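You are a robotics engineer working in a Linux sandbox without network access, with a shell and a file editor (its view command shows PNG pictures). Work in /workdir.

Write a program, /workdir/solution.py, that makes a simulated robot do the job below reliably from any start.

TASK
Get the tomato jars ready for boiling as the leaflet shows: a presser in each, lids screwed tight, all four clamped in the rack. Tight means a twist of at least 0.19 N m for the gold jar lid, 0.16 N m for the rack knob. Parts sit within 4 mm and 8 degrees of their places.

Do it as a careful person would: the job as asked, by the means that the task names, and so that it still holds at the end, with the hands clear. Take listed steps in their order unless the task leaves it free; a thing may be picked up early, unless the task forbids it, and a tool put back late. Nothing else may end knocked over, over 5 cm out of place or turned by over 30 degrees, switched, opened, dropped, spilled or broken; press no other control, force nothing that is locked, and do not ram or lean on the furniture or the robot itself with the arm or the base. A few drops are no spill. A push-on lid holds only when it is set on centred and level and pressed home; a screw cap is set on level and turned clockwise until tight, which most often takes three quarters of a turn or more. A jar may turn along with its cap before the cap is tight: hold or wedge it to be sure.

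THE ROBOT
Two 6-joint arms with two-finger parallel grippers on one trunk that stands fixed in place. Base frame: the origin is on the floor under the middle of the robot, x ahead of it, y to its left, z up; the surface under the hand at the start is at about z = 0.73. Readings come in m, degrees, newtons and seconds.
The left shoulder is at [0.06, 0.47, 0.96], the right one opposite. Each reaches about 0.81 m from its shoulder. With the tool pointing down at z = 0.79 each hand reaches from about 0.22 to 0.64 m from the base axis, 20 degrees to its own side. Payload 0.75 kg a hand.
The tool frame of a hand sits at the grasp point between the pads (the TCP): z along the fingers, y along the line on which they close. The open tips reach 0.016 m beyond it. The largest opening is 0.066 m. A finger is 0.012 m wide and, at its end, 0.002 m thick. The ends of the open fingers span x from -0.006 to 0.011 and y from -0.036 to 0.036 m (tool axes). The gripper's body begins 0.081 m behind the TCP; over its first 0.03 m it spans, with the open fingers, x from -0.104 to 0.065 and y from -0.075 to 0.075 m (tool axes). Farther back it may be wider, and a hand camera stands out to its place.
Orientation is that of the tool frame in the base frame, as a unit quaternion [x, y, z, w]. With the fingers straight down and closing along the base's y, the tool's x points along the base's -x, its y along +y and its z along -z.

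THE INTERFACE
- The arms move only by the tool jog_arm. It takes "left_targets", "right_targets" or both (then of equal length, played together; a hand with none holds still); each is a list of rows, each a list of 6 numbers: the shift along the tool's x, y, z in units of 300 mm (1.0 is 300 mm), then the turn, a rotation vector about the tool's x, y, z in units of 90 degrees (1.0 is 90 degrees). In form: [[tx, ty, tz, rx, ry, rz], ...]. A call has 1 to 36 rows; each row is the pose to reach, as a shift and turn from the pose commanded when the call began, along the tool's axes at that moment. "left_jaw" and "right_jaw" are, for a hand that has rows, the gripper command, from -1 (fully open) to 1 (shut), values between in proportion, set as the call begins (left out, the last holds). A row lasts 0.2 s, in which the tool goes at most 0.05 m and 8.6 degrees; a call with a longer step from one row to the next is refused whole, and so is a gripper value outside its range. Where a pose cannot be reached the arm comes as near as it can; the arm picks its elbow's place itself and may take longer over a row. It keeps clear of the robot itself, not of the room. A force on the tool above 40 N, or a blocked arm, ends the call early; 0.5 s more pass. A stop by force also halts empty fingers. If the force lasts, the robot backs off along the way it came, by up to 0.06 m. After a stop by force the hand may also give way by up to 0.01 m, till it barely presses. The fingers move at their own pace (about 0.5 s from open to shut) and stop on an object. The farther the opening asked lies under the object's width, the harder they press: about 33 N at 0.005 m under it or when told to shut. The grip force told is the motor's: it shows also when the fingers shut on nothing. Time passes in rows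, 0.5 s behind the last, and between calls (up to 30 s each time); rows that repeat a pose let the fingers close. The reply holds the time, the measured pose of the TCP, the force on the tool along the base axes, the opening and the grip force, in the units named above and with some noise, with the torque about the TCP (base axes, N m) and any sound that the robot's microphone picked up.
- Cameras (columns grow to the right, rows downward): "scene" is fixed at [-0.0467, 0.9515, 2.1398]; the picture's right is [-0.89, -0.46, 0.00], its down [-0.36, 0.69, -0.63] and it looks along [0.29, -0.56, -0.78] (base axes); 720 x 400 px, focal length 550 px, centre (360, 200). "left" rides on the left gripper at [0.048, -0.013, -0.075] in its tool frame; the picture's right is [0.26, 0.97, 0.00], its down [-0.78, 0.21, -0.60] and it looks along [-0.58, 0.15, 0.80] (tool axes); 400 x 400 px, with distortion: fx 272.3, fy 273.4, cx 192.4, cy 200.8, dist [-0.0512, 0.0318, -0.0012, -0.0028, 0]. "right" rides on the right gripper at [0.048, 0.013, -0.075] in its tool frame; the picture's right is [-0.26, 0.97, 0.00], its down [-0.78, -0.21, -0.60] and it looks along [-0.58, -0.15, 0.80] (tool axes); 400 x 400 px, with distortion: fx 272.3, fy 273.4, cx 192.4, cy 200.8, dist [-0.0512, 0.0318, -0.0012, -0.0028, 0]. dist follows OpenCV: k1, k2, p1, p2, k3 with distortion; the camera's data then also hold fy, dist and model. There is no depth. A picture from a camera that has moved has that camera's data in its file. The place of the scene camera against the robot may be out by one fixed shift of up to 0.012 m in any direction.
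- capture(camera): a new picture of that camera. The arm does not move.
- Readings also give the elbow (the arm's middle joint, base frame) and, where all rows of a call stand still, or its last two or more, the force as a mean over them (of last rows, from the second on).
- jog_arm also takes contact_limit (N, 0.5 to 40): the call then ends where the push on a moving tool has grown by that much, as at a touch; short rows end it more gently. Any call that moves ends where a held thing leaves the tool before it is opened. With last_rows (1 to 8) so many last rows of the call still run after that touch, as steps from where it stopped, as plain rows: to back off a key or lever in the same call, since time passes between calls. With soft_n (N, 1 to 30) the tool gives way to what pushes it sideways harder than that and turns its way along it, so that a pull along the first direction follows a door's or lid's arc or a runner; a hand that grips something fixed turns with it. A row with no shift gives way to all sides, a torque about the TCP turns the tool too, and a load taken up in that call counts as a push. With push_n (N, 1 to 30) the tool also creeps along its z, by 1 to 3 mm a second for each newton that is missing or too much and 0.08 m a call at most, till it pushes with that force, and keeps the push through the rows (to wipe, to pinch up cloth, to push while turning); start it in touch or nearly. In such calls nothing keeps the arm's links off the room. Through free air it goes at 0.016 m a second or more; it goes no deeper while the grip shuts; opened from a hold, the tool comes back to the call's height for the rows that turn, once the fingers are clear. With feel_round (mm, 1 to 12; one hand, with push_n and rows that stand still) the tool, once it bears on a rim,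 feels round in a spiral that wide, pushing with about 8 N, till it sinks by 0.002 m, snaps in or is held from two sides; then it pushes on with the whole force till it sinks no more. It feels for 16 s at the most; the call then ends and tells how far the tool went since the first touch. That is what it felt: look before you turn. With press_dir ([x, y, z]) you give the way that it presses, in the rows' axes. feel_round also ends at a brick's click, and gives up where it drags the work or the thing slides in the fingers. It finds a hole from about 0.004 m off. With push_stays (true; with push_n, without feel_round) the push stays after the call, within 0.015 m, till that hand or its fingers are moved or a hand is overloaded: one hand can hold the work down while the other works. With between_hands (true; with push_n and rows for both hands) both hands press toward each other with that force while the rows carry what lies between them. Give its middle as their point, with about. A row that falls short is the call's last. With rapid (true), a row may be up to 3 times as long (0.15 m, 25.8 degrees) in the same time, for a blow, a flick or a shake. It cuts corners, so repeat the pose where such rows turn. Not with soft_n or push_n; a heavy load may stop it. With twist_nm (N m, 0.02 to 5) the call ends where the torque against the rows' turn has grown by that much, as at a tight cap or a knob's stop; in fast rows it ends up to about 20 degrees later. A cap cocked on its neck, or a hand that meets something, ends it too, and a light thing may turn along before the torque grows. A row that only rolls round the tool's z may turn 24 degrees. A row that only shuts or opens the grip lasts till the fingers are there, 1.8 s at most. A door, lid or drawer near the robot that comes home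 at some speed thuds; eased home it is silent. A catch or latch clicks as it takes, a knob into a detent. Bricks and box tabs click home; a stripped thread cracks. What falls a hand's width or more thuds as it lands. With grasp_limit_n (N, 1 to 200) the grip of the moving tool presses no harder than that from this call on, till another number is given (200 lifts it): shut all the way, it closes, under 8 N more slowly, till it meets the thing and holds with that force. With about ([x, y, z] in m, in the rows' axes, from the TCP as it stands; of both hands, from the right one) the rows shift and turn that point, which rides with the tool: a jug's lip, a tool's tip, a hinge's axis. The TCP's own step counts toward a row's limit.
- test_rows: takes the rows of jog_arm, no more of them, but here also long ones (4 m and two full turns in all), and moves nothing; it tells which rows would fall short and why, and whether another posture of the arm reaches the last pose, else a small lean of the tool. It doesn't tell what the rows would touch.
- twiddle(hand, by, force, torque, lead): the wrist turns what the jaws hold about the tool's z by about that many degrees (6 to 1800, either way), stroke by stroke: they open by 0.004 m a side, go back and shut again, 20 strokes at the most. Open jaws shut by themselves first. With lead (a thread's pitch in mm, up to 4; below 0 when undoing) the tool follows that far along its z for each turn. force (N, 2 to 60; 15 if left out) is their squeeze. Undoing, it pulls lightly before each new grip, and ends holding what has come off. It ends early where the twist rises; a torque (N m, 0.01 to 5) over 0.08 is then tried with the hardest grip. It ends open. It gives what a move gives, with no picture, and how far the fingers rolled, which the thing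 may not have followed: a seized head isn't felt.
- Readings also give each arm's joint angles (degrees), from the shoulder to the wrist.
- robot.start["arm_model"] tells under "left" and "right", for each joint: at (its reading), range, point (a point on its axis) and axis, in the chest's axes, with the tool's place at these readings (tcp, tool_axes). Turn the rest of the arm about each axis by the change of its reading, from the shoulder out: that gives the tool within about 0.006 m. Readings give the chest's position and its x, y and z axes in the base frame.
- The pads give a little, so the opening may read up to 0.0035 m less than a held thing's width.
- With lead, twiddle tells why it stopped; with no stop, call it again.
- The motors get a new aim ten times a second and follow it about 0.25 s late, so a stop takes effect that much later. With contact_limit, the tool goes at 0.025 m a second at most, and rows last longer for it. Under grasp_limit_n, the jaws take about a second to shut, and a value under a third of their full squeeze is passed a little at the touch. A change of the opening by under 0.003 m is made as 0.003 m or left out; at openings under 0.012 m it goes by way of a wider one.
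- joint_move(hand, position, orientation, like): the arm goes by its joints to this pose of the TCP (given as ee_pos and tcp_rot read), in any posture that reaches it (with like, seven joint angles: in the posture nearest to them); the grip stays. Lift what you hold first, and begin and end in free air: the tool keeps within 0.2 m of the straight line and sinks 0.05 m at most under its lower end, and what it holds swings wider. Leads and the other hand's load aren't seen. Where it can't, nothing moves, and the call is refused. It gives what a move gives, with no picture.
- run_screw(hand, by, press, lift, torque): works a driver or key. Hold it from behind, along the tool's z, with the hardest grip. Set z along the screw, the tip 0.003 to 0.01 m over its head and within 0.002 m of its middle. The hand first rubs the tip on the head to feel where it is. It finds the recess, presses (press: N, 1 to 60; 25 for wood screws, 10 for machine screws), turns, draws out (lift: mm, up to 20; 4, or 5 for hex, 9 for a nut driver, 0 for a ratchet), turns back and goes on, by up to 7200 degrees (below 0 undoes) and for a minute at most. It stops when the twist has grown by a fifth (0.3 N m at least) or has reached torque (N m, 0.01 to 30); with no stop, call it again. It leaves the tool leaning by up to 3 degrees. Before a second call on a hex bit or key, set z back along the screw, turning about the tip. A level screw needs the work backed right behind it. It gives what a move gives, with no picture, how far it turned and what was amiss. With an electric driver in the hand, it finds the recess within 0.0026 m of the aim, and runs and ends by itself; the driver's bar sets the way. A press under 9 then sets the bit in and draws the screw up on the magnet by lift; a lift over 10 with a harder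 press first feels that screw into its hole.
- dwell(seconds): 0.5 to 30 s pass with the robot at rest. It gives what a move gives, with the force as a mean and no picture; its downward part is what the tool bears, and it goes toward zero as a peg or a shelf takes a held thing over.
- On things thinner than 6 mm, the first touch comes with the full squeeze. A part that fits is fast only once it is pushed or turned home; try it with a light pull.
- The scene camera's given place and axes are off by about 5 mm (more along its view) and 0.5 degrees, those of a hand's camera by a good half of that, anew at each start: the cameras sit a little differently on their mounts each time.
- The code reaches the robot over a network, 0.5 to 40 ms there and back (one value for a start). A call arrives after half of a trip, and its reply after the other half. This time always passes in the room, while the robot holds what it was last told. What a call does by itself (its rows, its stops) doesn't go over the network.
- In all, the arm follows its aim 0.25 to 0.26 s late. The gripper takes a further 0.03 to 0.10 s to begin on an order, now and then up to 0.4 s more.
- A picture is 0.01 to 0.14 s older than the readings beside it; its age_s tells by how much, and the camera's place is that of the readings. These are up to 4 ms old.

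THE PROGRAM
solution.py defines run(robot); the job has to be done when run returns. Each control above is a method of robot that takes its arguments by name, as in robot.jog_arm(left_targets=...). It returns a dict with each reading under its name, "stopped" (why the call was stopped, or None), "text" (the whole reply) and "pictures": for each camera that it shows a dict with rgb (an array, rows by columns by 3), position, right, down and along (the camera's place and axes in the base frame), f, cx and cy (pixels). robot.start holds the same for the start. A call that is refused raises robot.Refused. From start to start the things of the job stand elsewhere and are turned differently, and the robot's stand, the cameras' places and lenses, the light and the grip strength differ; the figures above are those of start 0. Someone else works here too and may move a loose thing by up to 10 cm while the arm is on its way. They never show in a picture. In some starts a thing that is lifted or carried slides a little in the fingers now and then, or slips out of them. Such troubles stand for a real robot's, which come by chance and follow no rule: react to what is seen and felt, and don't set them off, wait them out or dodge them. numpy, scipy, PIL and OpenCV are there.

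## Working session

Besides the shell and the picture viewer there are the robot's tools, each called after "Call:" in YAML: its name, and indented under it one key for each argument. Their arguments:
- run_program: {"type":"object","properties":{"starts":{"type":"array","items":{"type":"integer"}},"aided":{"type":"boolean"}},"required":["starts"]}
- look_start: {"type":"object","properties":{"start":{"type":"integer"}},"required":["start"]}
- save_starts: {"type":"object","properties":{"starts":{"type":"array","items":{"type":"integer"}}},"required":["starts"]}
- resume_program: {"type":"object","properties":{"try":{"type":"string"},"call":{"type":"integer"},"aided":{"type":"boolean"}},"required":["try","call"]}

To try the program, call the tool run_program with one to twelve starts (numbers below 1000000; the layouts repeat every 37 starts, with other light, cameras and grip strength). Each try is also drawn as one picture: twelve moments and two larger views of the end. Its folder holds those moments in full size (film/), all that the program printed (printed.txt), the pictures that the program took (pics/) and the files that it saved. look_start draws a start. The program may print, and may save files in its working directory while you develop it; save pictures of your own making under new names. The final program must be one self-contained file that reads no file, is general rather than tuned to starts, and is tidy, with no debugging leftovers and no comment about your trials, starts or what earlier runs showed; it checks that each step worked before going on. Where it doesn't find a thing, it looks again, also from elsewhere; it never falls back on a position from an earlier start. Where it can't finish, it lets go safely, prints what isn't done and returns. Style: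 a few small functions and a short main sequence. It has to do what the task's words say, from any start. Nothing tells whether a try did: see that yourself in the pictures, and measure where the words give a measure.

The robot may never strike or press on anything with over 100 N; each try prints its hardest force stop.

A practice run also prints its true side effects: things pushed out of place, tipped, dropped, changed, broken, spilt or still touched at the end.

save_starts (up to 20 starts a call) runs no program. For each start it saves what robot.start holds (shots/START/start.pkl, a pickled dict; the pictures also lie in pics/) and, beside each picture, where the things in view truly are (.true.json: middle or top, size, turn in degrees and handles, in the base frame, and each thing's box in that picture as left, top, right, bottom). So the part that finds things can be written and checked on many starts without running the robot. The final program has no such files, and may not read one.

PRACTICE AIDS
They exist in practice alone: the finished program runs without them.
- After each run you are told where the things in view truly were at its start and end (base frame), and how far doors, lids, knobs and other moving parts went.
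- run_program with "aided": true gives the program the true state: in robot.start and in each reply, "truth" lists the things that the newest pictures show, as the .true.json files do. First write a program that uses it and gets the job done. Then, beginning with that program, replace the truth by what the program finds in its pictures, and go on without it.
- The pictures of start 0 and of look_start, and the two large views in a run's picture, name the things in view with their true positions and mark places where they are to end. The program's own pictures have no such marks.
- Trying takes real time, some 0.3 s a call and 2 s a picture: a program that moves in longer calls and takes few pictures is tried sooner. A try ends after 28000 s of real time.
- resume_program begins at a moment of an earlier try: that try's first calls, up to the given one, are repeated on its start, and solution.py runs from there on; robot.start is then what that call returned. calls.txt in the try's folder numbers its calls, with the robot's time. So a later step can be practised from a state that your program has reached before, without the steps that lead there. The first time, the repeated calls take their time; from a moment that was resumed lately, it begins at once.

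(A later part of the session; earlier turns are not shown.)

View /workdir/v/a.png

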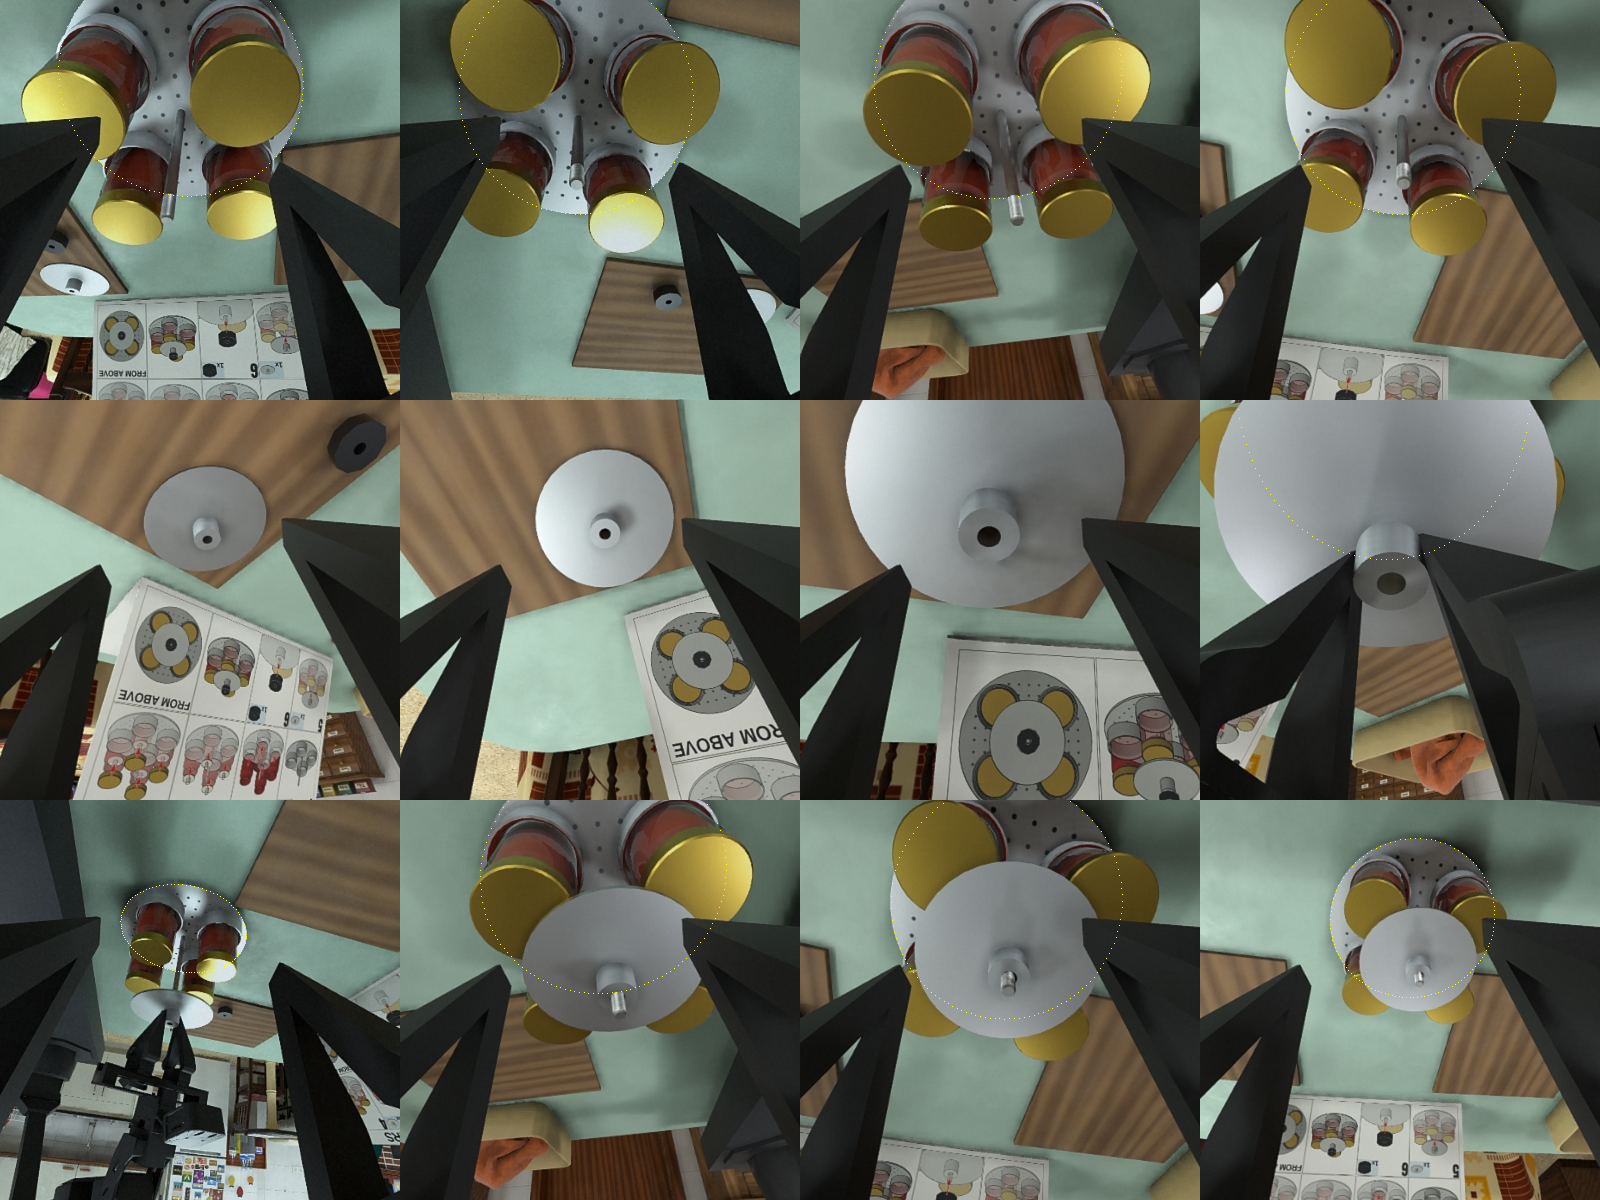

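```bash
cd /workdir && ls && wc -l src/*.py && cat src/a_base.py src/b_arm.py
```

```text
build.py
core.py
data.py
dv.py
e10.py
e3.py
e9.py
lg.py
mont.py
o1.txt
o2.txt
o3.txt
o4.txt
old
pics
plan.py
runs
shots
solution.py
src
start0
t30.py
t31.py
t32.py
t33.py
t34.py
t35.py
t36.py
t37.py
t38.py
t39.py
t40.py
t41.py
t42.py
t43.py
t44.py
tr.py
v
   78 src/a_base.py
  234 src/b_arm.py
  105 src/c_view.py
  168 src/d_rack.py
   80 src/dev.py
  175 src/e_things.py
  216 src/f_bench.py
  189 src/g_handling.py
  229 src/h_job.py
 1474 total
import copy
from contextlib import suppress
from dataclasses import dataclass
from functools import cache

import cv2
import numpy as np
from scipy import ndimage
from scipy.optimize import least_squares
from scipy.spatial import cKDTree
from scipy.spatial.transform import Rotation

TABLE = 0.73
UP = np.array([0.0, 0.0, 1.0])


class Trouble(Exception):
    """A step did not work."""


class Stopped(Trouble):
    """A move ended early."""


# ---------------------------------------------------------------- geometry

def unit(v):
    return v / np.linalg.norm(v, axis=-1, keepdims=True)


def turn(degrees):
    """Rotation matrix of a rotation vector in degrees."""
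    return cv2.Rodrigues(np.radians(np.asarray(degrees, float)))[0]


def turn_of(rotation):
    """Rotation vector, in degrees, of a rotation matrix."""
    return np.degrees(Rotation.from_matrix(rotation).as_rotvec())


def pose(position=(0, 0, 0), rotation=np.eye(3)):
    result = np.eye(4)
    result[:3, :3], result[:3, 3] = rotation, position
    return result


def measured_pose(position, axes):
    u, _, vt = np.linalg.svd(np.transpose(axes))
    return pose(position, u @ vt)


def carry(frame, points):
    return np.asarray(points) @ frame[:3, :3].T + frame[:3, 3]


def shifted(frame, shift):
    return pose(frame[:3, 3] + shift, frame[:3, :3])


def difference(a, b):
    """Shift (m) and turn (degrees) that lead from pose b to pose a."""
    return np.r_[a[:3, 3] - b[:3, 3], turn_of(a[:3, :3] @ b[:3, :3].T)]


def pointing(yaw, lean=0.0, side=0.0):
    """Tool axes: fingers down, leaning toward the heading yaw and to its side."""
    return (turn([0, 0, yaw]) @ turn([0, -lean, 0]) @ turn([side, 0, 0])
            @ np.diag([-1.0, 1.0, -1.0]))


def heading(v):
    return np.degrees(np.arctan2(v[1], v[0]))


def apart(a, b):
    return np.hypot(a[0] - b[0], a[1] - b[1])


# ---------------------------------------------------------------- arms

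JOINTS = [0, 1, 3, 4, 5, 6]
WRIST = pose([0, 0, -0.2])
REACH = 0.593
LEAST_BEND = 18
FULL_GAP = 0.066
STICTION = np.array([0.33, 0.72, 0.48, 0.14, 0.16, 0.3])
SLACK = np.array([0.03, 0.08, 0.15, 0.12, 0.08, 0.25])
SAG = np.array([0, 2.1, 2.1, 0, 0, 0])
STIFFNESS = 4.8


class Arm:
    """One arm. Poses are true poses: the readings corrected by self.errors."""

    def __init__(self, robot, name):
        self.robot, self.name = robot, name
        model, chest = robot.start["arm_model"][name], robot.start["chest position"]
        self.zero = np.array(model["at"])[JOINTS]
        self.limits = np.array(model["range"])[JOINTS]
        self.pivots = np.array(model["point"])[JOINTS] + chest
        self.axes = unit(np.array(model["axis"])[JOINTS])
        self.mirror = np.sign(self.axes[0, 2])
        self.tool = measured_pose(np.add(model["tcp"], chest), model["tool_axes"])
        self.given_mount = np.linalg.inv(self.tool) @ camera_pose(robot.start["pictures"][name])
        self.errors, self.frame = np.zeros(15), np.eye(4)
        self.side, self.table_tone = np.zeros(6), np.zeros(3)
        self.load, self.held = None, None
        self.read(robot.start)
        self.relax()

    def chain(self, q):
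        """Read pose of the tool and its Jacobian (m and degrees per degree)."""
        frame, axes, pivots = np.eye(4), [], []
        for axis, pivot, angle in zip(self.axes, self.pivots, q - self.zero):
            axes.append(frame[:3, :3] @ axis)
            pivots.append(carry(frame, pivot))
            rotation = turn(axis * angle)
            frame = frame @ pose(pivot - rotation @ pivot, rotation)
        frame = frame @ self.tool
        levers = np.radians(np.cross(axes, frame[:3, 3] - pivots))
        return frame, np.c_[levers, axes].T

    def solve(self, goal, q):
        """Joint readings at which the read pose is goal."""
        weights = np.array([300.0] * 3 + [1.0] * 3)
        for _ in range(50):
            frame, jacobian = self.chain(q)
            miss = difference(goal, frame) * weights
            if np.abs(miss).max() < 2e-3:
                return q
            step = np.linalg.lstsq(jacobian * weights[:, None], miss, rcond=1e-4)[0]
            q = q + step * min(1, 15 / np.abs(step).max())
        raise Trouble(f"a pose is out of the {self.name} arm's reach")

    def stand(self, errors):
        middle = np.array([0.3, 0, TABLE])
        tilt = turn([errors[13], errors[14], 0])
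        return self.frame @ pose(middle - tilt @ middle + UP * errors[12] / 1000, tilt)

    def mount(self, errors):
        return pose(self.given_mount[:3, 3] + errors[6:9] / 1000,
                    turn(errors[9:12]) @ self.given_mount[:3, :3])

    def pose_at(self, q, errors):
        return self.stand(errors) @ self.chain(q + errors[:6])[0]

    @property
    def pose(self):
        return self.pose_at(self.q, self.errors)

    @property
    def shoulder(self):
        return carry(self.stand(self.errors), self.pivots[1])

    def joints_for(self, goal, q):
        offsets = self.errors[:6]
        return self.solve(np.linalg.inv(self.stand(self.errors)) @ goal, q + offsets) - offsets

    def stretch(self, goal):
        return np.linalg.norm((goal @ WRIST)[:3, 3] - self.shoulder)

    def bearing(self, goal):
        return heading((goal @ WRIST)[:3, 3] - self.shoulder)

    def roll(self, goal):
        """About how far the hand is turned from facing away from the shoulder."""
        return (self.bearing(goal) - heading(-goal[:3, 0]) + 180) % 360 - 180

    def posture(self, goal):
        guess = [self.mirror * self.bearing(goal), 10, 90, 0, 70, self.mirror * self.roll(goal)]
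        return self.joints_for(goal, np.array(guess))

    def reaches(self, goal):
        if not 0.22 < self.stretch(goal) < REACH:
            return False
        try:
            q = self.posture(goal)
        except Trouble:
            return False
        return q[4] > LEAST_BEND and abs(q[3]) < 90 and np.all((q > self.limits[:, 0] + 4) & (q < self.limits[:, 1] - 4))

    def rolled(self, goal, angle):
        """The goal, turned about the fingers so that the last joint stands at that clockwise angle."""
        return self.pose_at(np.r_[self.posture(goal)[:5], self.mirror * angle], self.errors)

    def sag(self, q):
        frame, jacobian = self.chain(q)
        wrist_rise = jacobian[2] + np.radians(np.cross(jacobian[3:].T, -0.2 * frame[:3, 2]))[:, 2]
        return SAG * np.degrees(wrist_rise)

    def read(self, reply):
        """Take the joint readings, refined by the finer reading of the tool's position."""
        q = np.array(reply[self.name + "_joint angles"])[JOINTS]
        frame, jacobian = self.chain(q)
        levers, miss = jacobian[:3], reply[self.name + "_ee_pos"] - frame[:3, 3]
        self.q = q + levers.T @ np.linalg.solve(levers @ levers.T + 4e-6 * np.eye(3), miss)
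        self.reply, self.gap = reply, reply[self.name + "_finger_gap"]

    def jog(self, rows, gap=None, **options):
        options[self.name + "_targets"] = np.asarray(rows, float).tolist()
        if gap is not None:
            options[self.name + "_jaw"] = float(np.clip(1 - 2 * gap / FULL_GAP, -1, 1))
        self.read(self.robot.jog_arm(**options))
        return self.reply["stopped"]

    def send(self, commands, **options):
        """Play joint commands as rows; tell why the arm stopped, if it did."""
        for first in range(0, len(commands), 36):
            origin = np.linalg.inv(self.chain(self.command)[0])
            steps = [origin @ self.chain(c)[0] for c in commands[first:first + 36]]
            self.command = commands[first:first + 36][-1]
            stopped = self.jog([np.r_[s[:3, 3] / 0.3, turn_of(s[:3, :3]) / 90] for s in steps], **options)
            if stopped:
                return stopped
        return None

    def way(self, q, goal):
        """Joint readings from q to goal. The wrist goes straight and the hand swings about the
        vertical, unless the wrist would have to straighten for that."""
        start, joints = self.pose_at(q, self.errors), [q]
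        swing = UP * (self.bearing(goal) - self.roll(goal) - self.bearing(start) + self.roll(start))
        tilt = turn_of(turn(-swing) @ goal[:3, :3] @ start[:3, :3].T)
        first, last = (start @ WRIST)[:3, 3], (goal @ WRIST)[:3, 3]
        for share in np.linspace(0, 1, 25)[1:]:
            wrist = pose(first + share * (last - first), turn(share * swing) @ turn(share * tilt) @ start[:3, :3])
            joints.append(self.joints_for(wrist @ np.linalg.inv(WRIST), joints[-1]))
            if joints[-1][4] < LEAST_BEND / 2:
                log("  by joints")
                return np.linspace(q, self.posture(goal), 25)
        dip = min(start[2, 3], goal[2, 3]) - min(self.pose_at(j, self.errors)[2, 3] for j in joints)
        if dip > 0.01: log("  dip", round(dip * 1000), round(min(start[2, 3], goal[2, 3]) * 1000))
        return np.array(joints)

    def path(self, goal, speed):
        """The way to goal as rows of at most that many metres, eased at both ends."""
        joints = self.way(self.q, goal)
        poses = [self.chain(q)[0] for q in joints]
        steps = np.array([difference(a, b) for a, b in zip(poses, poses[1:])]).reshape(-1, 2, 3)
        rows = np.max(np.linalg.norm(steps, axis=2) / [speed, 6]) * len(steps)
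        share = np.linspace(0, 1, int(1.5 * rows) + 3)
        eased = share ** 2 * (3 - 2 * share) * len(steps)
        return np.transpose([np.interp(eased, np.arange(len(joints)), column) for column in joints.T])

    def follow(self, joints, **options):
        """Go along joint readings, leading each joint by its friction and its sag."""
        moving = np.ptp(joints, axis=0) > SLACK
        side, commands = self.side, []
        for last, q in zip(joints, joints[1:]):
            side = np.where(moving & (np.abs(q - last) > 0.005), np.sign(q - last), side)
            commands.append(q + self.sag(q) + side * STICTION * np.where(moving, 1, 0.7))
        easing = np.linspace(self.command, commands[0], int(np.abs(commands[0] - self.command).max() / 1.5) + 2)
        stopped = self.send([*easing[1:-1], *commands, commands[-1]], **options)
        self.side = side
        self.command = self.command + (self.q - joints[-1]) * moving
        return stopped

    def glide(self, goal, speed=0.03, **options):
        return self.follow(self.path(goal, speed), **options)

    def nudge(self, shift):
        """A small level shift by the waist and the wrist alone, which stick the least."""
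        levers = self.chain(self.q)[1][:2] * [1, 0, 0, 0.5, 1, 0]
        change = np.linalg.lstsq(levers, shift[:2], rcond=None)[0] * [1, 0, 0, 0.5, 1, 0]
        return self.follow(np.linspace(self.q, self.q + change, 4))

    def move(self, goal, within=0.003, **options):
        """Glide to goal and trim until the tool is within that level distance of it."""
        stopped = self.glide(goal, **options)
        for _ in range(6):
            if stopped:
                raise Stopped(f"the {self.name} arm was stopped: {stopped}")
            miss = difference(goal, self.pose)
            level, slack = np.hypot(*miss[:2]), max(within, 0.0025)
            if level > 1.5 * slack or abs(miss[2]) > slack or np.linalg.norm(miss[3:]) > 500 * slack:
                stopped = self.glide(goal, speed=0.004 + level / 2)
            elif level > within:
                stopped = self.nudge(miss[:3])
            else:
                return

    def rise(self, height):
        self.move(shifted(self.pose, UP * max(height - self.pose[2, 3], 0.002)), within=0.01, speed=0.02)

    def press(self, force):
        """Lean on what the fingers touch until it bears that force, by the shoulder and the elbow alone."""
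        for _ in range(3):
            miss = force - self.reply[self.name + "_ft_force"][2]
            if miss < 1.2:
                break
            levers = np.degrees(self.chain(self.q)[1][2]) * [0, 1, 1, 0, 0, 0]
            command = self.command - levers * miss / STIFFNESS
            if self.send([*np.linspace(self.command, command, 4)[1:], *[command] * 4]):
                raise Stopped(f"the {self.name} arm pressed too hard")

    def twist(self, angle):
        """Roll the hand clockwise and tell the torque that it then bears."""
        angles = np.linspace(0, angle, int(np.ceil(abs(angle) / 8)) + 1)[1:]
        if self.send(self.command + np.outer(angles, [0, 0, 0, 0, 0, self.mirror])):
            raise Stopped(f"the {self.name} arm was stopped while it turned")
        return self.reply[self.name + "_torque"][2]

    def relax(self):
        self.command = self.q + self.sag(self.q)

    def grip(self, gap, rows=3, **options):
        self.jog(np.zeros((rows, 6)), gap, **options)
        return self.gap

    def look(self):
        return View(self, self.robot.capture(camera=self.name)["pictures"][self.name])
```

```bash
cd /workdir && cat src/c_view.py src/d_rack.py
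```

```text
# ---------------------------------------------------------------- pictures

# Edges of a finger that stand out against the scene (mm, tool axes, y outward from the pad).
FINGER_EDGES = np.array([[[7.87, 1.0, 19.8], [13.99, 13.11, -9.38]],
                         [[-6.0, 1.3, 2.1], [-15.29, 3.9, -23.91]],
                         [[1.0, 0.0, 16.0], [6.6, 0.0, 16.0]]])
# Sections of a finger (z, x from and to, y from and to), and boxes round the rest of the hand.
FINGER_SECTIONS = np.array([[16.5, -2.5, 10, -0.5, 3], [-10, -11.5, 15, 1, 14.5],
                            [-30, -19, 20, 3, 22], [-48, -27, 27, 6, 29]])
FINGER_HULL = np.array([[x, y, z] for z, *sides in FINGER_SECTIONS for x in sides[:2] for y in sides[2:]])
HAND_BLOCKS = [((31, -37, -106), (82, 37, -58)), ((-32, -80, -100), (32, 80, -70)),
               ((-118, -42, -160), (-30, 42, -80))]
COLOUR_AXES = np.array([[0.33, 0.33, 0.33], [1, -1, 0], [0.5, 0.5, -1]])


def camera_pose(picture):
    return measured_pose(picture["position"], [picture["right"], picture["down"], picture["along"]])


def on_finger(points, gap, side):
    return (np.asarray(points) / 1000 + [0, gap / 2, 0]) * [1, side, 1]


class View:
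    """A picture of a hand's camera, with the means to measure in it."""

    def __init__(self, arm, picture):
        self.arm, self.gap, self.rgb = arm, arm.gap, picture["rgb"]
        self.matrix = np.array([[picture["f"], 0, picture["cx"]],
                                [0, picture.get("fy", picture["f"]), picture["cy"]], [0, 0, 1]])
        self.dist = np.array(picture.get("dist", np.zeros(5)), float)
        self.colours = cv2.GaussianBlur(np.float32(self.rgb @ COLOUR_AXES.T), (0, 0), 0.7)
        self.q = arm.solve(camera_pose(picture) @ np.linalg.inv(arm.given_mount), arm.q)
        self.place()

    def place(self):
        self.tool = self.arm.pose_at(self.q, self.arm.errors)
        self.camera = self.tool @ self.arm.mount(self.arm.errors)
        self.free = np.ones(self.rgb.shape[:2], np.uint8)
        for side in (-1, 1):
            outline = self.pixels(carry(self.tool, on_finger(FINGER_HULL, self.gap, side)))
            cv2.fillConvexPoly(self.free, cv2.convexHull(np.int32(outline)), 0)
        self.free = cv2.erode(self.free, np.ones((7, 7), np.uint8), borderValue=0)

    def pixels(self, points, camera=None):
        camera = self.camera if camera is None else camera
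        local = (points - camera[:3, 3]) @ camera[:3, :3]
        depth = np.maximum(local[..., 2], 1e-4)
        x, y = local[..., 0] / depth, local[..., 1] / depth
        r2 = np.minimum(x * x + y * y, 2)
        k1, k2, p1, p2, k3 = self.dist
        scale = 1 + r2 * (k1 + r2 * (k2 + r2 * k3))
        bent = np.stack([x * scale + 2 * p1 * x * y + p2 * (r2 + 2 * x * x),
                         y * scale + 2 * p2 * x * y + p1 * (r2 + 2 * y * y)], -1)
        return bent * np.diag(self.matrix)[:2] + self.matrix[:2, 2]

    def rays(self, pixels, camera=None):
        camera = self.camera if camera is None else camera
        flat = cv2.undistortPoints(np.reshape(pixels, (-1, 1, 2)).astype(float), self.matrix, self.dist)
        return np.c_[flat[:, 0], np.ones(len(flat))] @ camera[:3, :3].T

    def at_height(self, pixels, z, camera=None):
        eye, rays = (self.camera if camera is None else camera)[:3, 3], self.rays(pixels, camera)
        return eye + rays * ((z - eye[2]) / rays[:, 2:])

    def sample(self, image, pixels, smooth=cv2.INTER_LINEAR):
        grid = np.clip(pixels, -9, 999).astype(np.float32)
        return cv2.remap(image, grid[..., 0], grid[..., 1], smooth)

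    def sees(self, pixels):
        return self.sample(self.free, np.reshape(pixels, (1, -1, 2)), cv2.INTER_NEAREST)[0] > 0


def brightening(view, pixels, normals, reach):
    """Where the picture brightens most along each normal, and by how much."""
    steps = np.arange(-reach - 1, reach + 1.1, 0.5)
    grey = cv2.GaussianBlur(view.rgb.mean(2).astype(np.float32), (0, 0), 0.7)
    profiles = view.sample(grey, pixels[:, None] + steps[:, None] * normals[:, None], cv2.INTER_CUBIC)
    slope = profiles[:, 2:] - profiles[:, :-2]
    best, each = slope[:, 1:-1].argmax(1) + 1, np.arange(len(slope))
    a, b, c = slope[each, best - 1], slope[each, best], slope[each, best + 1]
    offset = steps[best + 1] + np.clip(0.25 * (a - c) / np.minimum(a - 2 * b + c, -1e-6), -0.5, 0.5)
    return pixels + offset[:, None] * normals, b


def normals_of(curve):
    return unit(np.gradient(curve, axis=0)[:, ::-1] * [1, -1])


def finger_edges(view, reach):
    """Points on the fingers' edges, with where the picture shows them."""
    mount, found = view.arm.mount(view.arm.errors), []
    for side in (-1, 1):
        middle = view.pixels(on_finger([0, 8, -5], view.gap, side), mount)
        for (first, last), count in zip(FINGER_EDGES, (8, 8, 3)):
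            points = on_finger(np.linspace(first, last, count), view.gap, side)
            pixels = view.pixels(points, mount)
            normals = normals_of(pixels)
            normals *= np.sign(np.sum((pixels - middle) * normals, 1))[:, None]
            seen, contrast = brightening(view, pixels, normals, reach)
            keep = (contrast > 8) & (np.abs(seen - 200) < 195 - reach).all(1)
            found.append(np.c_[points, seen, normals][keep])
    return np.concatenate(found)


# ---------------------------------------------------------------- the rack as a gauge

RACK_FLOOR = TABLE + 0.008
HOLE_PITCH = 0.016
SAFE_HEIGHT = TABLE + 0.16
GAUGE_ANGLES = [(0, 0, 0), (-60, -15, 0), (-35, 10, 15), (0, 20, 0), (35, 10, -15), (60, -15, 0), (0, -25, 0)]
ERROR_SPREAD = np.array([1.5, 0.7, 0.7, 4, 2, 4] + [3] * 3 + [0.35] * 3 + [5, 0.6, 0.6])


def dark_dots(view, middle, half, step=0.0006):
    """Small dark spots at the height of the rack's floor."""
    line = np.arange(-half, half, step)
    xs, ys = np.meshgrid(middle[0] + line, middle[1] + line, indexing="ij")
    pixels = view.pixels(np.stack([xs, ys, np.full_like(xs, RACK_FLOOR)], -1))
    shade = np.log(np.abs(view.sample(view.rgb.mean(2).astype(np.float32), pixels, cv2.INTER_CUBIC)) + 10)
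    width = 0.0014 / step
    xx, yy, xy = (ndimage.gaussian_filter(shade, width, order) * width ** 2
                  for order in ((2, 0), (0, 2), (1, 1)))
    both, weaker = xx + yy, (xx + yy) / 2 - np.hypot((xx - yy) / 2, xy)
    peaks = (both == ndimage.maximum_filter(both, 5)) & (weaker > 0.018)
    peaks &= view.sample(view.free, pixels, cv2.INTER_NEAREST) > 0
    i, j = np.nonzero(peaks[1:-1, 1:-1]) + np.ones((2, 1), int)
    di, dj = ((a - c) / (2 * np.minimum(a - 2 * both[i, j] + c, -1e-9))
              for a, c in ((both[i - 1, j], both[i + 1, j]), (both[i, j - 1], both[i, j + 1])))
    return np.c_[xs[i, j] + di * step, ys[i, j] + dj * step]


def grow_grid(dots, seed, first_step):
    """Number the dots that form a square grid around the seed."""
    across = np.array([-first_step[1], first_step[0]])
    mapping = np.linalg.inv(np.vstack([np.c_[first_step, across, dots[seed]], [0, 0, 1]]))
    for radius in (1.5, 2.3, 3.2, 4.5, 6, 8, 11, 11):
        nodes = cv2.perspectiveTransform(dots[None], mapping)[0]
        off = np.linalg.norm(nodes - nodes.round(), axis=1)
        near = (off < (0.22 if radius < 3 else 0.12)) & (np.linalg.norm(nodes, axis=1) < radius)
        if near.sum() < 5 or np.linalg.matrix_rank(nodes[near].round() - nodes[near][0].round()) < 2:
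            return None
        if near.sum() < 16:
            affine = np.linalg.lstsq(np.c_[dots[near], np.ones(near.sum())], nodes[near].round(), rcond=None)[0]
            mapping = np.vstack([affine.T, [0, 0, 1]])
        else:
            mapping = cv2.findHomography(dots[near], nodes[near].round())[0]
    near &= off < 0.07
    return dots[near], nodes[near].round()


def hole_grid(dots):
    """The largest grid of dots with the pitch of the rack's holes."""
    best = np.zeros((0, 2)), np.zeros((0, 2))
    if len(dots) < 12:
        return best
    distances, neighbours = cKDTree(dots).query(dots, 5)
    for seed in np.argsort(np.abs(distances[:, 1:] - HOLE_PITCH).max(1))[:10]:
        grid = grow_grid(dots, seed, dots[neighbours[seed, 1]] - dots[seed])
        if grid and len(grid[0]) > len(best[0]):
            best = grid
    return best


def rack_frame(x, y, yaw):
    return pose([x, y, TABLE], turn([0, 0, yaw]))


def sight_rack(view, middle, half=0.15):
    """The camera's pose over the rack by the holes in its floor, and whether the
    holes seen leave no doubt about which is the middle one."""
    dots, nodes = hole_grid(dark_dots(view, middle, half))
    if len(dots) < 22:
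        return None, False
    shifts = np.array([(i, j) for i in range(-6, 7) for j in range(-6, 7)])
    squares = np.sum((nodes - shifts[:, None]) ** 2, 2)
    inside = (squares > 0) & (squares <= 29)
    counts = inside.sum(1)
    best, second = np.argsort(-counts)[:2]
    sure = counts[best] - counts[second] >= 2
    if not sure:
        centre = cv2.perspectiveTransform(np.array([[middle[:2]]]), cv2.findHomography(dots, nodes)[0])[0]
        best = np.argmin(np.linalg.norm(shifts - centre, axis=1) + 9 * (counts < counts.max() - 1))
    holes = np.c_[(nodes - shifts[best]) * HOLE_PITCH, np.full(len(nodes), RACK_FLOOR - TABLE)][inside[best]]
    pixels = view.pixels(np.c_[dots, np.full(len(dots), RACK_FLOOR)])[inside[best]]
    _, angles, shift = cv2.solvePnP(holes, pixels, view.matrix, view.dist)
    over = np.linalg.inv(pose(shift[:, 0], turn(np.degrees(angles[:, 0]))))
    quarter = np.round(heading((view.camera @ np.linalg.inv(over))[:3, 0]) / 90)
    return pose(rotation=turn([0, 0, 90 * quarter])) @ over, sure


def calibrate(arm, sightings, fingers):
    """Fit the arm's errors to its sightings of the rack and of its own fingers; returns the rack."""
    def misfit(x):
        errors, mount, rack = x[:15], arm.mount(x[:15]), rack_frame(x[15] / 1000, x[16] / 1000, x[17])
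        misses = np.array([difference(arm.pose_at(view.q, errors) @ mount @ np.linalg.inv(over), rack)
                           for view, over in sightings])
        misses[:, 5] = (misses[:, 5] + 45) % 90 - 45
        off = np.sum((sightings[0][0].pixels(fingers[:, :3], mount) - fingers[:, 3:5]) * fingers[:, 5:], 1)
        return np.r_[errors / ERROR_SPREAD, np.ravel(misses / [2e-4, 2e-4, 3e-4, 0.08, 0.08, 0.05]), off / 0.25]

    view, over = sightings[-1]
    view.place()
    rack = view.camera @ np.linalg.inv(over)
    x = np.r_[arm.errors, rack[:2, 3] * 1000, heading(rack[:3, 0])]
    x = least_squares(misfit, x, loss="soft_l1", f_scale=2, x_scale="jac", max_nfev=25).x
    arm.errors = x[:15]
    return rack_frame(x[15] / 1000, x[16] / 1000, x[17])


def viewpoint(arm, target, rotation, distance):
    """Tool pose that shows target at that distance, between the open fingers."""
    mount = arm.mount(arm.errors)
    sight = unit(mount[:3, :3] @ [0, -0.24, 1] * [1, 0, 1])
    return pose(target - rotation @ (mount[:3, 3] * [1, 0, 1] + sight * distance), rotation)


def look_at(arm, target, swing=0, lean=0, side=0, distance=0.27):
    """Take a picture from as near the viewpoint asked for as the arm gets, clear of everything."""
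    bearing = heading(target - arm.shoulder)
    for more in range(0, 60, 5):
        rotation = pointing(bearing + swing * (1 - more / 90), lean + more, side)
        goals = (viewpoint(arm, target, rotation, distance + back) for back in np.arange(0, 0.5, 0.01))
        goal = next((goal for goal in goals if goal[2, 3] > SAFE_HEIGHT), None)
        if goal is not None and arm.reaches(goal):
            arm.move(goal, within=0.02, gap=FULL_GAP)
            return arm.look()
    raise Trouble(f"the {arm.name} arm cannot look there")


def spot_rack(arm):
    """Look about for the bare rack and tell where its middle is."""
    for x, y in (0.48, 0), (0.48, 0.12), (0.48, -0.12), (0.36, 0), (0.6, 0):
        aim = np.array([x, y, TABLE])
        view = look_at(arm, aim, distance=0.36)
        over, _ = sight_rack(view, aim, 0.25)
        if over is not None:
            return np.r_[(view.camera @ np.linalg.inv(over))[:2, 3], TABLE]
    raise Trouble("the rack is nowhere to be seen")


def gauge_rack(arm):
    """View the bare rack from several angles, calibrate the arm on it and return its frame."""
    middle, views, sightings = spot_rack(arm), [], []
    for angles in GAUGE_ANGLES:
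        views.append(look_at(arm, middle, *angles))
        over, sure = sight_rack(views[-1], middle)
        if sure:
            sightings.append((views[-1], over))
            middle = np.r_[(views[-1].camera @ np.linalg.inv(over))[:2, 3], TABLE]
    if len(sightings) < 5:
        raise Trouble("the rack could not be measured")
    blend, arm.table_tone = copy.copy(views[0]), table_tone(views)
    blend.rgb = np.mean([view.rgb for view in views], 0)
    for reach in (24, 12, 6, 3, 2):
        rack = calibrate(arm, sightings, finger_edges(blend, reach))
    for view, over in sightings:
        view.place()
        if apart((view.camera @ np.linalg.inv(over))[:3, 3], rack[:3, 3]) > 0.004:
            arm.errors = np.zeros(15)
            raise Trouble("the rack moved while it was measured")
    return rack


def agree(arms, racks):
    """Turn each arm's frame about its waist so that both see the rack at the same place."""
    levers = [np.cross(UP, rack[:3, 3] - arm.shoulder)[:2] for arm, rack in zip(arms, racks)]
    angles = np.linalg.solve(np.c_[levers[0], -levers[1]], (racks[1] - racks[0])[:2, 3])
    for arm, angle in zip(arms, angles):
        rotation = turn(UP * np.degrees(angle))
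        change = pose(arm.shoulder - rotation @ arm.shoulder, rotation)
        arm.frame = change @ arm.frame
    return change @ racks[1]
```

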